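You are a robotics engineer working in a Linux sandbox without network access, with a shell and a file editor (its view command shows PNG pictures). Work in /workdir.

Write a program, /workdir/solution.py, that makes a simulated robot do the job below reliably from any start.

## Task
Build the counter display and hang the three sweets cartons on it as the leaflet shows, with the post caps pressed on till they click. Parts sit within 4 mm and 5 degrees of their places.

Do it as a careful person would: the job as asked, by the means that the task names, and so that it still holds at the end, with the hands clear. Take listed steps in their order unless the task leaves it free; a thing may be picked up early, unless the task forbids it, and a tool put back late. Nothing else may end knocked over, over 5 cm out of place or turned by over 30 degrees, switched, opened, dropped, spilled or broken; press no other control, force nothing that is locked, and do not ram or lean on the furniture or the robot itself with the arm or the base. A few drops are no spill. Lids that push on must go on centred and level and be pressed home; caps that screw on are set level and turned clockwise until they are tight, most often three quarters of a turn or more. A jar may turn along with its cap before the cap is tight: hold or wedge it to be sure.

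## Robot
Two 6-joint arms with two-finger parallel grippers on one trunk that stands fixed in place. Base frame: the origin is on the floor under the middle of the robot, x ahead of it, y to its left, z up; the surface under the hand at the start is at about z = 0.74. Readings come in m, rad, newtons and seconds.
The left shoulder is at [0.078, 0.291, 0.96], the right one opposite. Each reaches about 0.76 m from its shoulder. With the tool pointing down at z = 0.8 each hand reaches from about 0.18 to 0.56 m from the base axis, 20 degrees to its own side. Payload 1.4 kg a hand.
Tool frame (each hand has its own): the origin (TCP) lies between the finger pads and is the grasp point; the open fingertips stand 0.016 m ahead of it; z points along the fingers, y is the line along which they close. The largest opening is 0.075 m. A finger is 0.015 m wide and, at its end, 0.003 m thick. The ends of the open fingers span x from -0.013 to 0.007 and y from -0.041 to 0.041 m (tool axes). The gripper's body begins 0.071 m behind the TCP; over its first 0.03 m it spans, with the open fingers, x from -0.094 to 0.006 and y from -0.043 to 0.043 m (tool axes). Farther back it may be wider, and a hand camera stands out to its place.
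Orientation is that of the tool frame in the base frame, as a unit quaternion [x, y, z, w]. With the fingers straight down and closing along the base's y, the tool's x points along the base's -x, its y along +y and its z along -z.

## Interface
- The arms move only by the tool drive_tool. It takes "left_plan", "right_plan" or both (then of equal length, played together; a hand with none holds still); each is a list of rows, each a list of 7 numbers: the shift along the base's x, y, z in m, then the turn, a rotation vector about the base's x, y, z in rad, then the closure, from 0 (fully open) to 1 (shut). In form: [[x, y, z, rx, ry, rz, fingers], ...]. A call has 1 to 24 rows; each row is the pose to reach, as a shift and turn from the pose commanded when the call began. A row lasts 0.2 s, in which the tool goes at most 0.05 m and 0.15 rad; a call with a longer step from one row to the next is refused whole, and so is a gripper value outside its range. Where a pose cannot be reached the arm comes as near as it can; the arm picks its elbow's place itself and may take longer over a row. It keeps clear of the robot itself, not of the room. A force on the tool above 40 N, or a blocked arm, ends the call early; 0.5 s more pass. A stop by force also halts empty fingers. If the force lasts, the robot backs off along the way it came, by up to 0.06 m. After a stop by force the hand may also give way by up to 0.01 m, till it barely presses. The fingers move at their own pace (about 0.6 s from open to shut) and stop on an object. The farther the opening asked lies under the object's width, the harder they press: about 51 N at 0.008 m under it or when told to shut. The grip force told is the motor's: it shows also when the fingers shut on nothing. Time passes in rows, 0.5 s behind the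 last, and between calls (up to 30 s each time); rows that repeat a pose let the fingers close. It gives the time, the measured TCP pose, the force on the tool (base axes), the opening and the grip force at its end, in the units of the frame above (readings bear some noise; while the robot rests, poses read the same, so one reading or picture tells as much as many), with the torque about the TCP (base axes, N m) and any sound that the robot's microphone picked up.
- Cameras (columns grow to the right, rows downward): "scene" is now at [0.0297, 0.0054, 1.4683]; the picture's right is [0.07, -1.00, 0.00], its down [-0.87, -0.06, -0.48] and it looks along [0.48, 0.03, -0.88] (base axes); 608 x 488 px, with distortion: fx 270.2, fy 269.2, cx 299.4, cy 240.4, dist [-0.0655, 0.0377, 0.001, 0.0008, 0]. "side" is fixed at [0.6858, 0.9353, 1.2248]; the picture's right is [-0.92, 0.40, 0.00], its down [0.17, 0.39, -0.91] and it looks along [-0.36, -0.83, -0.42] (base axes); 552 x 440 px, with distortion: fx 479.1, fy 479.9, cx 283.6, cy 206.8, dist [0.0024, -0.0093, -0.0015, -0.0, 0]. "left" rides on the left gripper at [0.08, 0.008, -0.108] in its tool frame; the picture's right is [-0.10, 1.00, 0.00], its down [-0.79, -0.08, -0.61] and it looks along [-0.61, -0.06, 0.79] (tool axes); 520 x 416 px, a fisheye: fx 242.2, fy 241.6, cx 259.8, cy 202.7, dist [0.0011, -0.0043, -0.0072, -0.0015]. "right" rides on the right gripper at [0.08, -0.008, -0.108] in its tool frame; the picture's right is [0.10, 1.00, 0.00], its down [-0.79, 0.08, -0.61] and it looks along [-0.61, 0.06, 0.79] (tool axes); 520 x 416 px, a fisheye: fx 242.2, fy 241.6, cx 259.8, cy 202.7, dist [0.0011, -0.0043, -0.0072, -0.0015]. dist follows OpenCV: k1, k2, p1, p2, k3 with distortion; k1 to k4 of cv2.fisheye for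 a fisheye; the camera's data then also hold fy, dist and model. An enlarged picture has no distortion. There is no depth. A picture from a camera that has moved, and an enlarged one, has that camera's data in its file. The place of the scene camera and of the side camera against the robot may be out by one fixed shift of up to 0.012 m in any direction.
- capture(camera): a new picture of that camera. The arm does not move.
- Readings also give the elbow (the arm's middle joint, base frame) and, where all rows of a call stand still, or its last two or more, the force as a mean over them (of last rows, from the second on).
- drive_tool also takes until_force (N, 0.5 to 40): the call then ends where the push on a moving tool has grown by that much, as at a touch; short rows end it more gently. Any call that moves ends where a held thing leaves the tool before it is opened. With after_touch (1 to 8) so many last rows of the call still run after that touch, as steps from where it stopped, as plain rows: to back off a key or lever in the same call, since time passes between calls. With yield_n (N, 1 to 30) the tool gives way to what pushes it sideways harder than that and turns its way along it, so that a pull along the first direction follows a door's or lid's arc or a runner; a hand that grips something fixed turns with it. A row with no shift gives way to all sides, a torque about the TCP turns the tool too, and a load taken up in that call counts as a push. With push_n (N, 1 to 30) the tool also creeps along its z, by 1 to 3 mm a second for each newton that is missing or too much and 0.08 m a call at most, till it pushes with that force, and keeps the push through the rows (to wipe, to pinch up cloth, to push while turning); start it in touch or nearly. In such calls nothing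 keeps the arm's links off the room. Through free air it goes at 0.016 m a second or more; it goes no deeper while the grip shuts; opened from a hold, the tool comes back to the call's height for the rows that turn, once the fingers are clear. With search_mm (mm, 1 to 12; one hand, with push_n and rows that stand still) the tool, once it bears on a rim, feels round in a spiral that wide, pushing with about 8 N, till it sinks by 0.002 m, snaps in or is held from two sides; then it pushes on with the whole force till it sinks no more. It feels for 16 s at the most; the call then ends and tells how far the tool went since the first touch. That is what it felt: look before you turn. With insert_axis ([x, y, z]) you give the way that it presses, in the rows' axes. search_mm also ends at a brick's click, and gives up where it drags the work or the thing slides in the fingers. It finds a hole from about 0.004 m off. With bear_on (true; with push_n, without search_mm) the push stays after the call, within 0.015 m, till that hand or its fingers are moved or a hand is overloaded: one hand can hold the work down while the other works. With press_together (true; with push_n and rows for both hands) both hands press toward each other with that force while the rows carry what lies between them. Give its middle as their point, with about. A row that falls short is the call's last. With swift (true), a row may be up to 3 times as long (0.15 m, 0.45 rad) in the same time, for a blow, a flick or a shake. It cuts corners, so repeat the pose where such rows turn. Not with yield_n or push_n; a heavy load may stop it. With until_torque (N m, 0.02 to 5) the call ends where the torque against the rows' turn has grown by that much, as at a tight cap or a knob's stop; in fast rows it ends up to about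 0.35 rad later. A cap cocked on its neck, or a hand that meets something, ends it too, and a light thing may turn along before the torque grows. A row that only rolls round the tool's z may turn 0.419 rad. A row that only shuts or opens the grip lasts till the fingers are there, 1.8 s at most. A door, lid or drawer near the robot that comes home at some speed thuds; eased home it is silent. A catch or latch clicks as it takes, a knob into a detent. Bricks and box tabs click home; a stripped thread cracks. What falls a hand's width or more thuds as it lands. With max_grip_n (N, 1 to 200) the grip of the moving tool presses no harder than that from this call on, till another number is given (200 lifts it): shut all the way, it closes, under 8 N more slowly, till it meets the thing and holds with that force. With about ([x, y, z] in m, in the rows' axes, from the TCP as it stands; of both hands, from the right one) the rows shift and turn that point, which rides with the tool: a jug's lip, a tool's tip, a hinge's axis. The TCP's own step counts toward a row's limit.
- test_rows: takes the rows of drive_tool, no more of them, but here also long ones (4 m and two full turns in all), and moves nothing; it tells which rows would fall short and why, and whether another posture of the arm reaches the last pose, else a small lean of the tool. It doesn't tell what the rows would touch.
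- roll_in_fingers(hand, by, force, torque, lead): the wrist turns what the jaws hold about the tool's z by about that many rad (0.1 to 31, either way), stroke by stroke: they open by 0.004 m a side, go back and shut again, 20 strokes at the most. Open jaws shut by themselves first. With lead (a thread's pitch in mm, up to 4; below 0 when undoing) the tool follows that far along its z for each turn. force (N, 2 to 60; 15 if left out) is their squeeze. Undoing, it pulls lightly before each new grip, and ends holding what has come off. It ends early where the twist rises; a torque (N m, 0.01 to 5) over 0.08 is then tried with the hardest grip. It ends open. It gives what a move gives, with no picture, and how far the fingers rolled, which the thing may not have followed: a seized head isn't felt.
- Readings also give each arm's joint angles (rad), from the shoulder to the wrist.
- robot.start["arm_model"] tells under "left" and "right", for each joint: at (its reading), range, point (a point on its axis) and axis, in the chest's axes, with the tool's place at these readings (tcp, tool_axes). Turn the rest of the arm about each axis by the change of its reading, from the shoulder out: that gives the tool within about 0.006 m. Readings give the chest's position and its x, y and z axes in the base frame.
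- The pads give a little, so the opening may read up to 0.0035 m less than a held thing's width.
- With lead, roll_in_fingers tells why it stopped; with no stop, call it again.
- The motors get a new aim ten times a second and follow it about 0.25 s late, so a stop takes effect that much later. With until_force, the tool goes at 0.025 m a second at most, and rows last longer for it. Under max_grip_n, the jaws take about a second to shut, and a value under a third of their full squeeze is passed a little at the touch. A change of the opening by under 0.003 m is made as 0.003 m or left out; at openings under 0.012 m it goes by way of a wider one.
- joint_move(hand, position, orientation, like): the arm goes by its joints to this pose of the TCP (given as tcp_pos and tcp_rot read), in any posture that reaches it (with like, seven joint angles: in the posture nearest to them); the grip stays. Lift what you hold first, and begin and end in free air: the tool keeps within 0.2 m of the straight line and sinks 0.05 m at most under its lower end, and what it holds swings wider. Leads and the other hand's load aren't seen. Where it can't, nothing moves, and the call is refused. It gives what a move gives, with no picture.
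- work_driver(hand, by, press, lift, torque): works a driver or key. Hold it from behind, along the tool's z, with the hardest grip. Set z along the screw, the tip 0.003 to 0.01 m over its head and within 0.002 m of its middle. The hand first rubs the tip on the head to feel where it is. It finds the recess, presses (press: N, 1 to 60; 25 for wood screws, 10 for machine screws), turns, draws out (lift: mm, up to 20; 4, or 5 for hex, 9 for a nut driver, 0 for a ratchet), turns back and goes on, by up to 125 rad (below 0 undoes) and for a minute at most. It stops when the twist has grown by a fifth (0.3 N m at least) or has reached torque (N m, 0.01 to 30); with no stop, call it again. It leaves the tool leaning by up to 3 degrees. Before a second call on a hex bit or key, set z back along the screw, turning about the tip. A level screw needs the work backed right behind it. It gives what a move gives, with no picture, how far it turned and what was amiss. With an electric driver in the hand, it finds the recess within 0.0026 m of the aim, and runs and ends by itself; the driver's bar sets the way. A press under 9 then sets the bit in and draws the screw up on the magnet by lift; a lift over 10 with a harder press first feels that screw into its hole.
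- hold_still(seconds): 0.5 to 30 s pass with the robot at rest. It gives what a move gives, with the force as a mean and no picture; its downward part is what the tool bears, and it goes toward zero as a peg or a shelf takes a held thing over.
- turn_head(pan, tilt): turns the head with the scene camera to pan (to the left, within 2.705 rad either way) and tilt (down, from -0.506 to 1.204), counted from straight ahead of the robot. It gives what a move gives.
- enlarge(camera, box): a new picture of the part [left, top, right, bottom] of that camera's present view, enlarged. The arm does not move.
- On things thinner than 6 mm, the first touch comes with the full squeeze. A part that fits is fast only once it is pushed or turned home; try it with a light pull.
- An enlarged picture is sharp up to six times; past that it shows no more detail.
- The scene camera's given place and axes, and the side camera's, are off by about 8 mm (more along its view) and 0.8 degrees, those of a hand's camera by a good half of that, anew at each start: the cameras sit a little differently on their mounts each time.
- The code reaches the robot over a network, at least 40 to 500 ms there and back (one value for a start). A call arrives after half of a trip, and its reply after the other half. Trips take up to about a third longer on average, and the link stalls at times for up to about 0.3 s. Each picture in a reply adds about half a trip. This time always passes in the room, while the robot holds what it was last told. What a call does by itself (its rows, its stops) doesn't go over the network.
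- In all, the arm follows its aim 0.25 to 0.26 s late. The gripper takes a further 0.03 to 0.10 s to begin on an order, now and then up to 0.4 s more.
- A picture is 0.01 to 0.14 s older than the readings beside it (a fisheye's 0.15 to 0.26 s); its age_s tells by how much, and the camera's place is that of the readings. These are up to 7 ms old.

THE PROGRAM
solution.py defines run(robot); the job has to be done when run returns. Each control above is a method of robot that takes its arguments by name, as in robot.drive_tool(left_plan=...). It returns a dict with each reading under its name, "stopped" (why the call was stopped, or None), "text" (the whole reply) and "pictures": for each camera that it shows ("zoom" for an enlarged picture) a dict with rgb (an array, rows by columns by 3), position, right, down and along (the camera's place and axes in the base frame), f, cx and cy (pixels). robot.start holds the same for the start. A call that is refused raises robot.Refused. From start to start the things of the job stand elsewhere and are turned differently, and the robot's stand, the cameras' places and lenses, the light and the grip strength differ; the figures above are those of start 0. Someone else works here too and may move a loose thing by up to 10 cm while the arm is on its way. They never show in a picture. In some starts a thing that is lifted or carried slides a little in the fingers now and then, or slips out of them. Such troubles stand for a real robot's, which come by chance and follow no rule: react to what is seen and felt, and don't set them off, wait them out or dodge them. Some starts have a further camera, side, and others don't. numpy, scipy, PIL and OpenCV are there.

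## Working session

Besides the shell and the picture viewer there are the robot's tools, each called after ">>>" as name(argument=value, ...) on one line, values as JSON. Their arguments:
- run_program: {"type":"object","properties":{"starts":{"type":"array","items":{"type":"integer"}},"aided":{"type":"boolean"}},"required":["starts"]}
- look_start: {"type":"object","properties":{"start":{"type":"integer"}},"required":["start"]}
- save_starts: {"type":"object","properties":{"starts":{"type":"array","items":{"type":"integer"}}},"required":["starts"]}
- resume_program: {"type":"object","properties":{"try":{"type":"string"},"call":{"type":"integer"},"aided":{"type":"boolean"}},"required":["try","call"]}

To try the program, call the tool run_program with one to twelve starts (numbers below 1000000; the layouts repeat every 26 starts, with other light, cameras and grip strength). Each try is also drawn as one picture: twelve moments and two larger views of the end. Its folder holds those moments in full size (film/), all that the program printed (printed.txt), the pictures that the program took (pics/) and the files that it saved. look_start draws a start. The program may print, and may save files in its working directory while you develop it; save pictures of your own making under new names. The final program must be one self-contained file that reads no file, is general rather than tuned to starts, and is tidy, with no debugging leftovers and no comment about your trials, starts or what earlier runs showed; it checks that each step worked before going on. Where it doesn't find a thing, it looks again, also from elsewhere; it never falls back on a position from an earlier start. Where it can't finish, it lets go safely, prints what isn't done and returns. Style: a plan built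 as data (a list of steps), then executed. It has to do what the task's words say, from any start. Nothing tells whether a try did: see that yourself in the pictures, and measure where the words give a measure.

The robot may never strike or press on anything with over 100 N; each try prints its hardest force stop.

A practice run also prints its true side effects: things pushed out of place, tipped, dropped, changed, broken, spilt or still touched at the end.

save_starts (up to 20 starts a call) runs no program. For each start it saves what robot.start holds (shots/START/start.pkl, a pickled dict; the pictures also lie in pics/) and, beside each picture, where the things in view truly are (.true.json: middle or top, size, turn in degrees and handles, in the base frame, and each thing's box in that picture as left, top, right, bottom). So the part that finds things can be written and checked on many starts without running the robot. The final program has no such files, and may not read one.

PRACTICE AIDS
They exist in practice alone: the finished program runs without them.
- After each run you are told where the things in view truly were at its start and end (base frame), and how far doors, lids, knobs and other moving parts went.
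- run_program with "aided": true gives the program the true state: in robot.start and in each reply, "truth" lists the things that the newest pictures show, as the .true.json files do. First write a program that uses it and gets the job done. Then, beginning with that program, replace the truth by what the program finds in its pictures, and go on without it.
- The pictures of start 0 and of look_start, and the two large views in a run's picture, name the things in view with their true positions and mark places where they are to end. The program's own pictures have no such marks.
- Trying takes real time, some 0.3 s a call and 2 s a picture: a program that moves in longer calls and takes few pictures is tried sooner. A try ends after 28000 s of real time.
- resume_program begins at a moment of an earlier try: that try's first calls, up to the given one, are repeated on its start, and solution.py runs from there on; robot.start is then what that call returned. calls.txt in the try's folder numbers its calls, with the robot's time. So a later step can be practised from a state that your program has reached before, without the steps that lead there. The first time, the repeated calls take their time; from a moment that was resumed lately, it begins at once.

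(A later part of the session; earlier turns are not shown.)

```bash
cd /workdir; cat src/g_job.py
```

```text
from f_robot import *  # DEV


# ---------------------------------------------------------------- keeping track of the parts

# Left-hand tool poses in the base frame (mm, then lean, heading and roll in degrees); the right hand's are mirrored.
LOOKOUTS = [(300, 250, 1000, 0, 0, 0), (350, 200, 970, 20, -50, 20), (330, 120, 980, 10, 40, -50), (380, 280, 960, 5, -20, -70)]
FOUND = 0.15


def ball(middle, radius):
    return middle + radius * np.vstack([np.zeros(3), np.eye(3), -np.eye(3)])


def nearest_same(part, T, like):
    """Pose T, turned so that the part looks the same and comes nearest to the pose like."""
    return max((T @ same for same in SAME[part.kind]), key=lambda S: np.trace(S[:3, :3].T @ like[:3, :3]))


def doubt(part, frame, spread):
    """Covariance of a part's pose about its middle, from the spread of its shifts and turns in a frame of its own."""
    middle = inv(frame) @ pose(part.shape.centre)
    J = untwist(inv(middle) @ twist(1e-5 * np.eye(6)) @ middle).T / 1e-5 * spread
    return J @ J.T


def in_fingers(hand):
    return doubt(hand.part, hand.grasp.tool, sigmas(0.8, 0.6) if hand.shown else sigmas((4, 1, 4), (1.2, 5, 1.2)))


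def in_place(part):
    """How a part may sit in its fixture or in the display."""
    shift, angle = {"foot": (0.7, 0.15), "post": (0.7, 0.7), "hook": (1.5, 1.5), "cap": (1.5, 2), "carton": (4, 4)}.get(part.kind, (1.5, 1))
    return doubt(part, np.eye(4), sigmas(shift, angle))


def toppled(part, T):
    """How well pose T suits a post that has fallen over. Its ends look alike, but the lower one stays about where it came down."""
    if part.last is None:
        return 0
    end = -np.sign(part.last[2, 2]) * 0.125 * Z
    return 0.15 * T[:3, 2] @ part.last[:3, 2] - norm((apply(T @ pose(part.shape.centre), end) - apply(part.last, end))[:2])


class Eyes:
    """Finds the parts and measures where they are."""

    def __init__(self, rig):
        self.rig, self.world, self.hands = rig, rig.world, rig.hands
        self.earlier = {}       # for each loose part, the views of it since it last moved
        self.lettering = np.nan     # of the sign, as it stood in its rack

    def lookout(self, hand, k):
        x, y, z, lean, heading, roll = LOOKOUTS[k]
        side = hand.arm.side
        T = inv(self.world.kit) @ at(x, side * y, z, rot(Z, side * heading * DEG) @ rot(Y, -lean * DEG) @ rot(Z, side * roll * DEG) @ DOWN)
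        q = hand.arm.solve(T)
        return self.look_from(hand, q) if hand.arm.gap(q[None], OPEN, self.world.planes(hand.index))[0] > 0.02 else []

    def look_from(self, hand, q, spots=()):
        self.hands[1 - hand.index].park()
        try:
            hand.travel(q, OPEN)
            return self.rig.look(hand, spots=spots)[1]
        except Trouble:
            hand.withdraw()
            return []

    def survey(self):
        """Finds the head's place and the loose things, and learns each arm's errors."""
        tiles = self.rig.tiles()
        self.rig.fit_head(tiles, sigmas(3, 0.5))
        views, sign = self.rig.head_views(tiles), self.world.in_seat("rack sign")
        self.lettering = lettering(sign.pose, views, self.world.standing([sign]))
        self.locate_lost(views)
        for hand in self.hands:
            views += [view for k in range(len(LOOKOUTS)) for view in self.lookout(hand, k)]
            hand.park()
        for part in self.world.loose():
            self.recognise(part, views)
        self.locate_lost(views)

    def lost(self):
        return [p for p in self.world.parts if p.pose is None]

    def ways_to_sit(self, part, seat):
        """The poses in which a lost part may be in a seat. A carton that hung there may have turned, or slid along the peg."""
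        T = self.world.as_built(seat).pose
        hung = part.kind == "carton" and part.last is not None and norm(part.last[:3, 3] - apply(T, part.shape.centre)) < 0.03
        return [T @ at(x) @ turn(Z, a) for x in (0, 9, 18) for a in (0, 17, -17, 34, -34)] if hung else [T]

    def locate_lost(self, views, enough=FOUND):
        """Looks for each lost part in the seats of its kind, and lying anywhere. Gives the poses that are too doubtful."""
        hunches = {}
        for part in self.lost():
            bodies = self.world.standing()
            seats = self.world.free_seats(part)
            options = [(*confirm(part, T, views, bodies), seat) for seat in seats for T in self.ways_to_sit(part, seat)]
            options = [option for option in options if option[0] > (0.25 if part.shape.radius > 0.1 else FOUND)]
            if not any(score > 2 * FOUND for score, _, _ in options):
                options.append((*search(part, views, bodies), None))
            score, T, seat = max(options, key=lambda option: option[0])
            if score > enough:
                part.lay(T, seat)
                self.earlier[part] = best_views(views, part.middle, lambda view: 1)
                self.tell_way_round(part, views)
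            elif score > FOUND:
                hunches[part] = T
                TRACE.say("hunch", round(score, 2), (1000 * apply(T, part.shape.centre)).round())  # DEV
            TRACE.found(self, part)  # DEV
        return hunches

    def recognise(self, part, views):
        """Finds a loose part anew near where it was. If the views show that place and it is not there, it counts as lost."""
        bodies = self.world.standing([part])
        if all(view.clear(apply(part.pose, part.shape.points), bodies).mean() < 0.25 for view in views):
            TRACE.say("out of sight", part.name)  # DEV
            return
        earlier = self.earlier.pop(part, [])
        score, T = identify(part, part.middle, views, bodies)
        if score < 2 * FOUND and (by_edges := confirm(part, part.pose, views, bodies))[0] > 2 * FOUND:
            score, T = by_edges
        if score > FOUND and earlier and norm(apply(T, part.shape.centre) - part.middle) < 7 * MM:
            both, S = identify(part, part.middle, views + earlier, bodies)
            T, earlier = (S, earlier) if both > 0.75 * score else (T, [])
        else:
            earlier = []
        if score > FOUND:
            kept = T[:3, 2] @ part.pose[:3, 2]
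            T = T @ TURNED_OVER[part.kind] if (part.kind == "post" or part.belief) * kept < -0.3 else T
            part.lay(nearest_same(part, T, part.pose))
            part.belief *= kept**2
            self.earlier[part] = best_views(views + earlier, part.middle, lambda view: 1)
            self.tell_way_round(part, views)
        else:
            part.missed += (part.middle,)
            part.lose()
        TRACE.found(self, part, score, views)  # DEV

    def tell_way_round(self, part, views):
        """Turns a part's pose over if a cap's mouth, the sign's lettering or a post's fall shows that it is so. Tells whether it did."""
        if part.kind not in TURNED_OVER or part.seat and part.seat.mates:
            return False
        bodies, over = self.world.standing([part]), part.pose @ TURNED_OVER[part.kind]
        evidence = {"cap": lambda T: hollowness(T, views, bodies),
                    "sign": lambda T: 2 * likeness(self.lettering, lettering(T, views, bodies)),
                    "post": lambda T: toppled(part, T)}[part.kind]
        pro, contra = evidence(part.pose), evidence(over)
        belief = part.belief + pro - contra
        part.belief = min(abs(belief), 1.3)
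        TRACE.say("way round", "%.2f %.2f %.2f" % (pro, contra, belief), "FLIP" * int(belief < 0))  # DEV
        if belief < 0:
            part.pose = over
        return belief < 0

    def gone(self, part, view):
        """Whether a view shows bare ground where a loose part should be."""
        if not colour_tells(part, part.middle):
            return False
        projection, vote = view.patch(part, part.middle, self.world.standing([part]))
        return vote[outlines(part.shape, projection @ part.pose[None], vote.shape)[0] > 0].mean() < -0.4

    def glance(self):
        """Looks whether the loose things are still where they were, and finds those that are not."""
        def shows_edges(part):
            views = self.rig.head_views([self.rig.close_up(ball(part.middle, part.shape.radius))])
            return confirm(part, part.pose, views, self.world.standing([part]))[0] > 2 * FOUND

        view, = self.rig.head_views([self.rig.capture("scene")])
        moved = [part for part in self.world.loose() if self.gone(part, view) and not shows_edges(part)]
        for part in moved:
            TRACE.say("gone", part.name)  # DEV
            part.lose()
        if moved:
            self.find_lost()

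    def find_lost(self):
        """Searches from the head, then from the free hands. A doubtful find is taken only when no better one turns up."""
        for hand in self.hands:
            hand.park()
        views = self.rig.head_views(self.rig.tiles())
        for part in self.world.loose():
            if any(self.gone(part, view) for view in views):
                self.recognise(part, views)
        for _ in range(0 if any(hand.part for hand in self.hands) else 5):
            hunches = self.locate_lost(views, 2 * FOUND)
            if self.lost():
                views += self.look_for(part := self.world.rng.choice(self.lost()), hunches.get(part), views)
        self.locate_lost(views)
        for hand in self.hands:
            hand.park()

    def look_for(self, part, hunch, views):
        """Looks from a hand at where a lost part is likeliest: at a hunch, or near its last place and not yet well seen."""
        points, bodies = np.mgrid[-250:230:24, -540:540:24, 16:17].reshape(3, -1).T * MM, self.world.standing([part])
        odds = 0.03 + (0 * points[:, 0] if part.last is None else np.exp(-(norm(points[:, :2] - part.last[:2, 3], axis=1) / 0.14) ** 2))
        spot = None if hunch is None else apply(hunch, part.shape.centre)
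        if hunch is not None:
            odds += np.exp(-(norm((points - spot)[:, :2], axis=1) / 0.05) ** 2) * 0.03 / part.shape.radius * odds.sum() / 10
        for view in views:
            odds *= 1 - 0.75 * view.clear(points, bodies) * ramp(view.grain(points), 0.3 * part.shape.radius, 0.08 * part.shape.radius)
        odds *= (planes_of(bodies) @ np.insert(points, 3, 1, axis=1).T).max(1).min(0) > 0
        (q, merit), hand = max(((self.world.vantage(hand.index, hand.calibration.mount, points, odds), hand) for hand in self.hands),
                               key=lambda option: option[0][1])
        TRACE.say("look for", part.name, hand.name, round(merit / odds.sum(), 2), (1000 * points[odds.argmax()]).round(), (1000 * hand.arm.frames(q)[-1][:3, 3]).round())  # DEV
        return self.look_from(hand, q, [ball(points[odds.argmax()], max(0.08, part.shape.radius))])

    def measure(self, hand, part, point):
        """Looks closely at a part that the hand is about to take at point, or has just left."""
        def missing(wide):
            quality, views = self.rig.look(hand, {part: wide * in_place(part)}, [ball(point, 0.04)])
            bare = part.kind == "cap" and tint(part, part.pose, views, self.world.standing([part])) < 0.3
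            return quality[part] < SURE or bare     # by its edges alone, a post's bare top may pass for a cap

        if part.seat.name == "table":
            self.recognise(part, self.rig.look(hand, spots=[ball(part.middle, min(part.shape.radius * 1.4, 0.1))], unsure=[part])[1])
        elif missing(1) and missing(16):
            part.lose()
        if part.pose is None:
            raise Trouble(f"the {part.name} is not where it was")

    def check_hold(self, hand, seat=None):
        """Measures how the part sits in the fingers, and where the parts stand that make the seat."""
        part, mates = hand.part, self.world.mates(seat) if seat else []
        mine = apply(part.pose, part.shape.points)
        spots = [mine[::7]] if part.kind == "post" or not mates else []
        for mate in mates:
            theirs = apply(mate.pose, mate.shape.points)
            apart = norm(mine[:, None] - theirs, axis=2)
            close = apart < apart.min() + 0.022
            spots.append(np.vstack([mine[close.any(1)], theirs[close.any(0)]]))
        for wide, enough in ((1, SURE if hand.shown else 0.42), (1 if hand.shown else 10, 0.36), (1, SURE), (1, SURE)):
            doubts = {part: wide * in_fingers(hand), **{mate: in_place(mate) for mate in mates}}
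            before = [mate.pose for mate in mates]
            quality, views = self.rig.look(hand, doubts, spots)
            for mate, T in zip(mates, before):
                mate.pose = mate.pose if self.world.sits_well(mate) else T
            poor = quality[part] < enough
            slid = (part.kind in TELLING_SIDE or poor and wide > 1) and self.seek_in_hand(hand, views, far=poor or not hand.shown)
            if not (poor or slid):
                if part.kind == "post":
                    slide = slot_shift(part.pose, views, self.world.standing([part]))
                    slide[2, 3] and TRACE.say("slots", slide[2, 3])  # DEV
                    part.pose, hand.grasp = part.pose @ slide, replace(hand.grasp, tool=inv(slide) @ hand.grasp.tool)
                break
            hand.shown = False
        hand.baffled = hand.baffled + 1 if poor else 0
        if poor:
            raise Trouble(f"the {part.name} is not to be made out in the {hand.name} hand")
        return views

    def seek_in_hand(self, hand, views, far):
        """Tries whether the part fits clearly better slid, swung or tipped in the fingers, or turned flat to the pads."""
        part, grasp, tool = hand.part, hand.grasp.tool, hand.tool
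        closing = grasp[:3, 1]
        flat = Rotation.align_vectors([np.sign(closing) * (np.abs(closing) == np.abs(closing).max())], [closing])[0].as_matrix()
        holds = [grasp, pose(grasp[:3, 3], flat @ grasp[:3, :3])][:1 + (hand.grasp.skew > 4 * DEG)]
        if hand.reading("width") < hand.grasp.width - 4 * MM:
            holds += tipped(part.shape, grasp, hand.reading("width") + MM)
        shifts = [*itertools.product((0, 10, -10), (0, 10, 22, 34, 46)), *np.outer((-20, -30, -40), tool[2, [0, 2]])]
        moves = np.array([at(x, 0, z + 8) @ turn(Y, a) @ at(z=-8) for a in (0, -15, 15, -30, 30, -50, 50, -75, 75)[:9 if far else 3]
                          for x, z in shifts[:None if far and abs(a) < 20 else 1]])
        holds = np.concatenate([hold @ inv(moves) for hold in holds])
        holds = holds[(gap(PADS, holds, part.shape.planes) < 6 * MM) & (hand_gap(holds, hand.reading("width"), part.shape.planes) > -8 * MM)]
        bodies = self.world.standing([part])

        def between_pads(hold, spread):
            T, match = fit_part(part, tool @ inv(hold), views, bodies, spread)
            return T, match * (gap(PADS, (inv(T) @ tool)[None], part.shape.planes)[0] < MM) * ramp(tint(part, T, views, bodies), 0, 0.4)

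        T, present = between_pads(grasp, sigmas(0.4, 0.4))
        T, match = max([(T, present)] + [between_pads(hold, sigmas(4, 5)) for hold in holds], key=lambda fit: fit[1])
< truncated lines 273-498 >
... norm((hand.tool - T)[:2, 3]) > 7 * MM:
                    break
            hand.press(T, 0)
            hand.slide(at(z=10) @ T, T @ pose(backs[best]))
            part.clicked = self.rig.clicks > clicks
            self.eyes.measure(hand, part, part.middle)
            if not part.clicked:
                raise Trouble(f"the {part.name} did not click")

    def put(self, hand, leg):
        """Brings the held part into a seat, lets go, backs off and looks at it."""
        part, seat, clicks = hand.part, leg.seat, self.rig.clicks
        back = self.world.reach(part, seat, leg.grasp[None])[1][0]
        self.hands[1 - hand.index].park()
        hand.travel_to(self.with_headroom(hand, self.world.as_built(seat).poses()[-1] @ hand.grasp.tool))
        for nudge in NUDGES:
            way = self.line_up(hand, seat, nudge)
            if self.enter(hand, seat, way):
                break
            hand.slide(*way[-2::-1])
            hand.shown = False
            if part.kind not in TELLING_SIDE:
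                self.eyes.seek_in_hand(hand, self.eyes.check_hold(hand, seat), far=True)
        else:
            raise Trouble(f"the {part.name} does not go into place")
        hand.let_go(barely=seat.way == PEG_WAY)
        seat, part.clicked = SEATS.get(seat.name, seat), self.rig.clicks > clicks
        part.lay(nearest_same(part, self.world.as_built(seat).pose, seat.pose), seat)
        point = hand.tool[:3, 3]
        hand.slide(hand.tool @ pose(back), step=0.008)
        self.eyes.measure(hand, part, point)

    def route(self, part, goal, without=()):
        hand = self.holder(part)
        return self.world.route(part, hand.grasp[None] if hand else self.world.pickups(part, without), goal, without)

    def bring(self, part, goal, leg=None):
        """Takes a part to the goal seat, by way of other seats or the other hand where one grasp will not do."""
        for _ in range(12):
            if hand := self.holder(part):
                self.eyes.present(hand)
            if not leg or hand and not (hand.index == leg.grasp.hand
                                        and same_pose(part, inv(hand.grasp.tool), inv(leg.grasp.tool), 2 * MM, 3 * DEG)):
                planned, leg = leg, self.route(part, goal)
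                if planned and planned.final and leg and not leg.final:
                    self.world.failures.append((planned.grasp.hand, planned.seat.pose @ planned.grasp.tool))
            TRACE.leg(self, part, leg)  # DEV
            if leg is None:
                raise Trouble(f"no way to bring the {part.name} there")
            if not hand:
                with self.trying(part.pose, leg.grasp):
                    self.pick(self.hands[leg.grasp.hand], part, leg.grasp)
                leg = leg if self.holder(part) else None
            elif leg.taker is not None:
                with self.trying(leg.seat.pose, leg.taker):
                    self.hand_over(hand, leg)
            else:
                with self.trying(leg.seat.pose, leg.grasp):
                    self.put(hand, leg)
                if leg.final:
                    return
                leg = None
        raise Trouble(f"the {part.name} does not get any nearer")

    def get_rid(self, hand):
        """Puts down whatever the hand holds, wherever it can. A part that is not to be made out is set on the mat by feel."""
        if not hand.part:
            return
        bolder, blind = replace(hand.grasp, leeway=4 * hand.grasp.leeway), hand.baffled > 1
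        leg = self.world.riddance(hand.part, hand.grasp, blind) or self.world.riddance(hand.part, bolder, blind)
        if leg is None:
            raise Trouble(f"there is nowhere to put the {hand.part.name} down")
        with self.trying(leg.seat.pose, leg.grasp):
            if blind:
                self.hands[1 - hand.index].park()
                hand.travel_to(self.with_headroom(hand, leg.seat.poses()[-1] @ hand.grasp.tool))
                hand.unload()
            else:
                self.put(hand, leg)


# ---------------------------------------------------------------- the job

@dataclass(frozen=True)
class Step:
    words: str
    kind: str
    goal: str
    colour: str = None
    action: str = "place"

    def takes(self, part):
        return part.kind == self.kind and self.colour in (None, part.colour)


PLAN = [
    Step("the left post into the foot", "post", "socket 0"),
    Step("the right post into the foot", "post", "socket 1"),
    Step("the plain pegboard into the grooves", "plain", "grooves plain"),
    Step("the notched pegboard into the grooves", "notched", "grooves notched"),
    Step("the left hook into its notch", "hook", "notch 0"),
    Step("the middle hook into its notch", "hook", "notch 1"),
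    Step("the right hook into its notch", "hook", "notch 2"),
    Step("the sign into the grooves", "sign", "grooves sign"),
    Step("the left cap onto its post", "cap", "top 0"),
    Step("the left cap pressed till it clicks", "cap", "top 0", action="press"),
    Step("the right cap onto its post", "cap", "top 1"),
    Step("the right cap pressed till it clicks", "cap", "top 1", action="press"),
    Step("the red carton onto the left hook", "carton", "peg 0", "red"),
    Step("the yellow carton onto the middle hook", "carton", "peg 1", "yellow"),
    Step("the pink carton onto the right hook", "carton", "peg 2", "pink"),
]
MOST_SETBACKS, MOST_CHECKS, MOST_SECONDS = 14, 4, 3000


class Job:
    def __init__(self, robot, plan):
        self.plan, self.finished, self.given_up, self.checks = plan, set(), set(), collections.Counter()
        self.rig = Rig(robot)
        self.world, self.hands = self.rig.world, self.rig.hands
        self.eyes = Eyes(self.rig)
        self.handler = Handler(self.rig, self.eyes)
        self.world.parts += [Part(f"{step.colour} carton", "carton", None, None, step.colour) for step in plan if step.colour]
        self.world.parts += [Part("cap", "cap", None, None, "black") for step in plan if step.action == "press"]

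    def is_done(self, step):
        part = self.world.in_seat(step.goal)
        return part and (part.clicked if step.action == "press" else step in self.finished)

    def undone(self):
        return [step for step in self.plan if not self.is_done(step)]

    def goal_of(self, part):
        steps = [step for step in self.plan if step.takes(part)]
        return SEATS[min(steps, key=lambda step: norm(SEATS[step.goal].pose[:3, 3] - part.middle)).goal]

    def put_aside(self, part, helps=lambda: True):
        """Moves a loose part to a better place, one at which helps() holds."""
        T, seat = part.pose, part.seat
        for leg in self.world.asides(part, self.goal_of(part)):
            part.lay(leg.seat.pose)
            good = helps()
            part.lay(T, seat)
            if good:
                self.handler.bring(part, leg.seat, leg)
                return True
        return False

    def clear_behind(self):
        """Moves the loose things that the display would shut in, each when it is easiest to get at."""
        for part in self.world.loose():
            if part.kind in SET_DOWN and part.middle[0] > -0.06 and (later := self.world.built().hardship(part)) > 2.8:
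                now, soon = self.world.hardship(part), self.world.built(["post"]).hardship(part)
                TRACE.say("behind", part.name, "%.1f %.1f %.1f" % (now, soon, later))  # DEV
                if now < later - 0.7 and (now < soon + 0.3 or all(self.world.in_seat(f"socket {i}") for i in (0, 1))):
                    self.put_aside(part)

    def clear_way(self, part, goal):
        """Moves a loose thing that stands in the way of a part."""
        others = [p for p in self.world.loose() if p is not part and p.kind in SET_DOWN]
        others.sort(key=lambda p: min(norm(p.middle - part.middle), norm(p.middle - goal.pose[:3, 3])))
        for count in (1, 2, 3):
            for group in itertools.combinations(others[:5 - count // 2], count):
                if self.handler.route(part, goal, group):
                    for blocker in group:
                        TRACE.say("blocker", blocker.name)  # DEV
                        if self.put_aside(blocker, lambda: self.handler.route(part, goal, [p for p in group if p is not blocker])):
                            return
        if part in self.world.loose() or part.kind == "carton":
            part.cramped = min(part.cramped + 1.5, 4.5)
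        if part in self.world.loose():
            self.eyes.recognise(part, self.eyes.look_for(part, part.pose, []))
        raise Trouble(f"there is no way to get at the {part.name}")

    def candidates(self, step):
        """The parts that could be used for a step, the handiest first."""
        used = [self.world.in_seat(other.goal) for other in self.finished if other is not step]
        spare = [p for p in self.world.parts if step.takes(p) and p not in used]
        if all(p.pose is None for p in spare):
            self.eyes.find_lost()
        spare = [p for p in spare if p.pose is not None]
        if not spare:
            raise Trouble(f"no {step.kind} is to be found")
        return sorted(spare, key=lambda p: (p is not self.world.in_seat(step.goal), self.handler.holder(p) is None, -p.middle[1]))

    def place(self, step):
        """Works on bringing a part to its seat. The step is finished only once the part has been seen to sit well."""
        goal, part = SEATS[step.goal], self.world.in_seat(step.goal)
        self.finished.discard(step)
        if part and step.takes(part):
            self.checks[step] += 1
            TRACE.say("sits", part.name, (step_between(self.world.as_built(part.seat).pose @ pose(part.shape.centre), nearest_same(part, part.pose, part.seat.pose) @ pose(part.shape.centre)) / sigmas(1, 1)).round(1))  # DEV
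            if self.world.sits_well(part, roughly=part.kind == "cap"):
                return self.finished.add(step)
            if self.checks[step] > MOST_CHECKS:
                print(f"Left askew: {step.words}.")
                return self.finished.add(step)
        for hand in self.hands:
            if hand.part and (hand.baffled > 1 or not step.takes(hand.part)):
                self.handler.get_rid(hand)
        self.eyes.glance()
        if step.kind in ("post", "plain") and not any(hand.part for hand in self.hands):
            self.clear_behind()
        parts = self.candidates(step)
        if self.world.in_seat(step.goal) is not part:
            return
        for part in parts:
            if leg := self.handler.route(part, goal):
                return self.handler.bring(part, goal, leg)
            if hand := self.handler.holder(part):
                return self.handler.get_rid(hand)
        self.clear_way(parts[0], goal)

    def press(self, step):
        """Presses a cap home. If it will not click, it is set on anew where it sits askew, and in the end left as it is."""
        part = self.world.in_seat(step.goal)
        self.checks[step] += 1
        if self.checks[step] % 3 == 0 and not self.world.sits_well(part):
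            self.handler.bring(part, SEATS[step.goal])
        elif self.checks[step] > 5:
            self.given_up.add(step)
        else:
            self.handler.press_home(part)

    def inspect(self):
        """Looks the finished display over from the head, and tells whether all is well. A carton that hangs askew is hung anew.

        The parts that rest on all the others tell for them.
        """
        for hand in self.hands:
            hand.park()
        views = self.rig.head_views([self.rig.close_up(ball(0.14 * Z, 0.15))])
        for step in self.plan:
            if step.action == "place" and step.kind in ("sign", "cap", "carton"):
                part = self.world.in_seat(step.goal)
                bodies, ideal, centre = self.world.standing([part]), self.world.as_built(part.seat).pose, pose(part.shape.centre)
                score, T = confirm(part, part.pose, views, bodies)
                TRACE.found(self, part)  # DEV
                if score < FOUND:
                    part.lose()
                    raise Trouble(f"the {part.name} is no longer in its place")
                T = nearest_same(part, confirm(part, T, views, bodies)[1], ideal)
                off = step_between(ideal @ centre, T @ centre)
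                TRACE.say("hangs", part.name, round(score, 2), (off / sigmas(1, 1)).round(1))  # DEV
                if step.kind == "carton" and self.checks[step] < MOST_CHECKS and (norm(off[:3]) > 6 * MM or abs(off[5]) > 4 * DEG):
                    self.finished.discard(step)
                    part.pose, part.cramped = T, 1.5
                    self.handler.bring(part, SEATS[step.goal])
                    return False
        return True

    def recover(self):
        """Gets the free hands clear, looks at the kit and at what is held, and finds what has been lost."""
        for hand in self.hands:
            hand.withdraw()
        self.rig.follow_kit()
        for hand in self.hands:
            hand.shown = False
            if hand.part and not hand.baffled:
                with contextlib.suppress(Trouble):
                    self.handler.secure(hand)
        if self.eyes.lost():
            self.eyes.find_lost()

    def execute(self):
        """Does the first step that is still to do, again and again. Gives up after too many setbacks on one, or too much time."""
        setbacks = collections.Counter()
        chores = [self.eyes.survey]
        while max(setbacks.values(), default=0) < MOST_SETBACKS and self.rig.reply["time_s"] < MOST_SECONDS:
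            step = next((step for step in self.undone() if step not in self.given_up), None)
            try:
                if chores:
                    chores.pop()()
                elif step:
                    setbacks[step] or TRACE.save(self, str(self.plan.index(step)))  # DEV
                    setbacks[step] += 0.5
                    getattr(self, step.action)(step)
                elif self.inspect():
                    return
            except Exception as trouble:
                print(f"Setback: {trouble}.")
                TRACE.say("TROUBLE", trouble, "" if isinstance(trouble, Trouble) else "BUG " + __import__("traceback").format_exc())  # DEV
                setbacks[step] += 0.5
                self.world.seed += 1
                chores.append(self.recover)

    def leave(self):
        """Puts down what is held and takes the hands away."""
        for hand in self.hands:
            for action in [self.handler.get_rid] * 3 + [Hand.unload] + [Hand.withdraw] * 2:
                with contextlib.suppress(Trouble):
                    action(hand)


def run(robot):
    try:
        job = Job(robot, PLAN)
    except Trouble as trouble:
        return print(f"Nothing is done: {trouble}.")
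    job.execute()
    job.leave()
    for step in job.undone():
        print(f"Not done: {step.words}.")
```

```bash
cd /workdir; sed -n 272,505p src/g_job.py
```

```text
        T, match = max([(T, present)] + [between_pads(hold, sigmas(4, 5)) for hold in holds], key=lambda fit: fit[1])
        better = match > np.clip(0.4, present + 0.07, present + 0.25) and not same_pose(part, T, part.pose, 1.5 * MM, 3 * DEG)
        TRACE.say("seek in hand" if better else "holds", "%.2f %.2f" % (present, match), (step_between(part.pose, T) / sigmas(1, 1)).round())  # DEV
        if better:
            part.pose, hand.grasp = T, replace(hand.grasp, tool=inv(T) @ tool, width=np.array(hand.reading("width") + MM))
        return better

    def present(self, hand):
        """Shows a held hook or cap to the head, as the hand's own camera sees it from one side only. Tells whether it moved."""
        part = hand.part
        if hand.shown or part.kind not in TELLING_SIDE:
            return False
        self.hands[1 - hand.index].park()
        hand.travel(self.world.showing(part, hand.grasp, hand.joints, self.rig.head[:3, 3]))
        TRACE.say("present", part.name)  # DEV
        if self.tell_way_round(part, self.check_hold(hand)):
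            hand.grasp = replace(hand.grasp, tool=TURNED_OVER[part.kind] @ hand.grasp.tool)
            self.check_hold(hand)
        hand.shown = True
        return True

    def astride(self, hand, seat):
        """Whether the held hook's lip is behind the board. If it cannot be seen, it is taken to be."""
        hand.shown = False
        with contextlib.suppress(Trouble):
            self.check_hold(hand, seat)
        x, _, z = apply(inv(self.world.as_built(seat).pose) @ hand.part.pose, np.array([5.2, 0, -17]) * MM)
        TRACE.say("astride", (1000 * np.array([x, z])).round(1))  # DEV
        return x > 0 and z < -4 * MM


# ---------------------------------------------------------------- handling the parts

# Shifts (mm) with which one try after another aims at a seat.
NUDGES = [(0, 0), (0, 0), (0, 1), (0, -1), (1, 0), (-1, 0), (1.4, 1.4), (-1.4, -1.4)]
HEADROOM = {"post": 40, "plain": 20, "notched": 20, "sign": 20}


class Handler:
    """Picks parts up, passes them from hand to hand and puts them into seats."""

    def __init__(self, rig, eyes):
        self.rig, self.eyes, self.world, self.hands = rig, eyes, rig.world, rig.hands

    def holder(self, part):
        return next((hand for hand in self.hands if hand.part is part), None)

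    @contextlib.contextmanager
    def trying(self, place, grasp):
        """Notes a grasp at a place if it ends in trouble, so that the next try differs."""
        try:
            yield
        except Trouble:
            self.world.failures.append((grasp.hand, place @ grasp.tool))
            raise

    def close_in(self, hand, part, grasp, back):
        """From the stand-off to the grasp; shuts the fingers."""
        T = part.pose @ grasp.tool
        hand.aim = hand.read
        self.eyes.earlier.pop(part, None)
        stopped = hand.slide(T @ pose(0.8 * back), T, until_force=12)
        if not stopped and hand.off(T) < 8 * MM:
            by_a_tooth = part.kind == "notched" and grasp.width > 0.02      # it is so low that the fingers must touch the notches' floors
            hand.settle(part.pose @ at(z=-1.8 * by_a_tooth) @ grasp.tool, 1.3 * MM)
            if np.ptp(part.shape.corners @ part.pose[2, :3]) < 8 * MM:
                hand.press(T, 2)
        if hand.off(T) < 5 * MM and hand.take(part, grasp):
            return
        hand.slide(T @ pose(back))
        raise Trouble(f"the {hand.name} hand did not get hold of the {part.name}")

    def pick(self, hand, part, grasp):
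        """Takes a part out of its seat, unless a close look shows that it lies otherwise than the grasp needs.

        A small one that lay near the table's edge is drawn in while it is still low.
        """
        self.hands[1 - hand.index].park()
        back = self.world.reach(part, self.world.exit(part), grasp[None])[1][0]
        expected = part.pose
        hand.travel_to(part.pose @ grasp.tool @ pose(back), opening(grasp.width))
        self.eyes.measure(hand, part, apply(part.pose, grasp.tool[:3, 3]))
        seat = self.world.exit(part)
        if same_pose(part, expected, part.pose, 2 * MM, 2.5 * DEG) or (
                same_pose(part, expected, part.pose, 8 * MM, 12 * DEG) and np.isfinite(self.world.reach(part, seat, grasp[None])[0][0])):
            self.close_in(hand, part, grasp, back)
            *way, last = [T @ grasp.tool for T in seat.poses()[1:]]
            way.append(self.with_headroom(hand, last))
            if seat.name == "table" and part.kind not in HEADROOM and part.middle[0] < INBOARD:
                way.append(self.shifted(hand, way[-1], (INBOARD - part.middle[0]) * X, 0.02))
            hand.slide(*way)
            self.secure(hand)

    def secure(self, hand):
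        """Measures how a part is held, and gets it clear of its seat even if it has slid down in the fingers."""
        for _ in range(0 if self.eyes.present(hand) else 3):
            self.eyes.check_hold(hand)
            if not hand.lift_clear():
                break

    def with_headroom(self, hand, T):
        """Tool pose T, raised as far as the arm can go toward the height by which the part may slide down in the fingers."""
        return self.shifted(hand, T, (60 if hand.baffled else HEADROOM.get(hand.part.kind, 0)) * MM * Z, 0.01)

    def shifted(self, hand, T, shift, room):
        """Tool pose T, moved by as much of a shift as leaves the arm and its load that room, or the room that they have at T."""
        poses = pose(np.linspace(0, 1, max(5, int(norm(shift) / 0.01)))[:, None] * shift) @ T
        q = hand.arm.solve(poses)
        clear = hand.arm.gap(q, hand.grasp.width, self.world.planes(hand.index, [hand.part]), hand.load)
        easy = (hand.arm.slack(q) > 2 * LEAST_SLACK) & (clear > min(clear[0] - MM, room))
        return poses[np.append(easy[1:] & (np.abs(np.diff(q, axis=0)).max(1) < 0.35), False).argmin()]

    def hand_over(self, giver, leg):
        part, taker = giver.part, self.hands[1 - giver.index]
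        taker.park()
        giver.travel_to(leg.seat.pose @ giver.grasp.tool)
        self.eyes.check_hold(giver)
        back = self.world.meeting(part, leg.seat.pose, leg.taker, leg.grasp)[1]
        away = self.world.meeting(part, leg.seat.pose, leg.grasp, leg.taker)[1]
        taker.travel_to(part.pose @ leg.taker.tool @ pose(back), opening(leg.taker.width))
        spots = [ball(apply(part.pose, leg.taker.tool[:3, 3]), 0.05)]
        if self.rig.look(taker, {part: doubt(part, pose(part.shape.centre), sigmas(3, 2.5))}, spots)[0][part] < SURE:
            raise Trouble(f"the {taker.name} hand does not see the {part.name}")
        self.close_in(taker, part, leg.taker, back)
        giver.let_go()
        giver.slide(giver.tool @ pose(away))
        giver.park()
        self.secure(taker)

    def line_up(self, hand, seat, nudge):
        """Brings the held part to the start of its way into a seat. Gives the tool's poses along that way."""
        for _ in range(4):
            if self.eyes.present(hand):
                hand.travel_to(self.world.as_built(seat).poses()[-1] @ hand.grasp.tool)
            if seat.name != "table" or hand.baffled:
                self.eyes.check_hold(hand, seat)
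            way = [at(*nudge) @ T @ hand.grasp.tool for T in self.world.as_built(seat).poses()[::-1]]
            if hand.arm.slack(hand.arm.solve(np.array(way))).min() < -0.015:
                raise Trouble(f"the {hand.part.name} has turned too far in the fingers")
            corners = apply(inv(hand.grasp.tool), hand.part.shape.corners)
            heights = corners @ way[0][2, :3]
            near = hand.off(way[0], corners) < 7 * MM
            hand.settle(way[0], (1.2 if seat.mouth else 3) * MM, corners[heights < heights.min() + 0.02])
            if near and (hand.shown or hand.part.kind not in TELLING_SIDE):
                break
        return way

    @staticmethod
    def rub(hand, T, radius, lift):
        """Moves the part round in a circle, lift mm higher than tool pose T has it, and ends at T."""
        middle = pose(apply(T @ inv(hand.grasp.tool), hand.part.shape.centre))
        hand.slide(*[middle @ at(radius * np.cos(a), radius * np.sin(a), lift) @ turn(Z, 0.4 * radius * np.cos(3 * a)) @ inv(middle) @ T
                     for a in np.arange(9) * np.pi / 4], T)

    def pass_rim(self, hand, seat, way):
        """Lowers the part a little past the seat's rim. While it catches there, it is rubbed round in wider circles."""
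        depth = min(12, seat.mouth + 1)
        T = at(z=seat.mouth - depth - seat.way[0][2]) @ way[-2]
        hand.slide(*way[1:-1], T, step=0.008)
        for radius in (2.5, 4.5, None):
            sunk = depth - hand.above(T) / MM
            TRACE.say("probe", round(sunk, 1))  # DEV
            if sunk > min(6, seat.mouth / 2.5):
                return True
            if radius:
                self.rub(hand, T, radius, max(depth - 6, 0))
        return False

    def enter(self, hand, seat, way):
        """Takes the part along the way into the seat. Tells whether it went in."""
        if seat.mouth:
            if not self.pass_rim(hand, seat, way):
                return False
        elif len(way) > 2:
            if hand.slide(*way[1:-1], until_force=6) or hand.off(way[-2]) > 6 * MM:
                return False
            hand.settle(way[-2], 1.3 * MM)
        if seat.way == HOOK_WAY:
            self.find_notch(hand, way[-1])
            return self.eyes.astride(hand, seat)
        end = self.stop_short(hand, way[-1]) if seat.name.startswith("grooves") else way[-1]
        stopped = hand.slide(end, until_force=10)
        for force in (2, 5):
            if not stopped and hand.above(end) > 2.5 * MM:
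                hand.press(end, force)
        TRACE.say("entered", round(hand.above(end) / MM, 1), "short", round((end - way[-1])[2, 3] / MM))  # DEV
        return hand.above(end) < (15 if seat.name == "table" else 25 if hand.part.kind == "post" else 5) * MM

    def stop_short(self, hand, T):
        """Tool pose T, raised if the hand, as it now holds the panel, would come down on a post."""
        poses = pose(np.arange(0, 13, 2)[:, None] * MM * Z) @ T
        clear = hand.arm.gap(hand.arm.solve(poses), opening(hand.grasp.width), self.world.planes(hand.index, [hand.part]))
        return poses[np.minimum(clear, MM).argmax()]

    @staticmethod
    def find_notch(hand, T):
        """Lowers a hook whose lip is behind the board. While it lands on a tooth, it is lifted and tried to the side."""
        hand.slide(T, step=0.005)
        for aside in (0, 1.3, -1.3, 2.4, -2.4):
            TRACE.say("entered", round(hand.above(T) / MM, 1), (1000 * step_between(T, hand.tool)).round(1))  # DEV
            if hand.above(T) < 4 * MM:
                break
            hand.slide(at(0, aside, 11) @ T)
            hand.settle(at(0, aside, 11) @ T, 0.8 * MM, inv(hand.grasp.tool)[None, :3, 3])
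            hand.slide(at(y=aside) @ T, step=0.005)

    def press_home(self, part):
        """Presses a cap down on its middle with the shut fingertips, harder and harder, till it clicks."""
        presses = fingertip_presses((0, 0, part.shape.corners[:, 2].max() / MM))
        cost, backs = self.world.reach(part, replace(part.seat, pose=part.pose, way=up(5)), presses)
        best = (cost + presses.cost).argmin()
        if not np.isfinite(cost[best]):
            raise Trouble(f"there is no way to press the {part.name}")
        hand, press, clicks = self.hands[presses.hand[best]], presses[best], self.rig.clicks
        TRACE.say("press", hand.name, press.tool[:3, 2].round(2), press.tool[:3, 0].round(2), cost[best].round(2))  # DEV
        with self.trying(part.pose, press):
            self.hands[1 - hand.index].park()
            hand.travel_to(part.pose @ press.tool @ pose(backs[best]), 0)
            self.eyes.measure(hand, part, part.middle)
            T = self.world.as_built(part.seat).pose @ press.tool
            hand.slide(at(z=10) @ T)
            hand.settle(at(z=10) @ T, MM)
            hand.slide(T, step=0.005)
            for force in (7, 13, 17, 21, 25, 30):
                hand.press(T, force)
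                TRACE.say("cap", force, (1000 * step_between(T, hand.tool)).round(1), hand.reading("force"))  # DEV
                if self.rig.clicks > clicks or norm((hand.tool - T)[:2, 3]) > 7 * MM:
                    break
            hand.press(T, 0)
            hand.slide(at(z=10) @ T, T @ pose(backs[best]))
            part.clicked = self.rig.clicks > clicks
            self.eyes.measure(hand, part, part.middle)
            if not part.clicked:
                raise Trouble(f"the {part.name} did not click")
```

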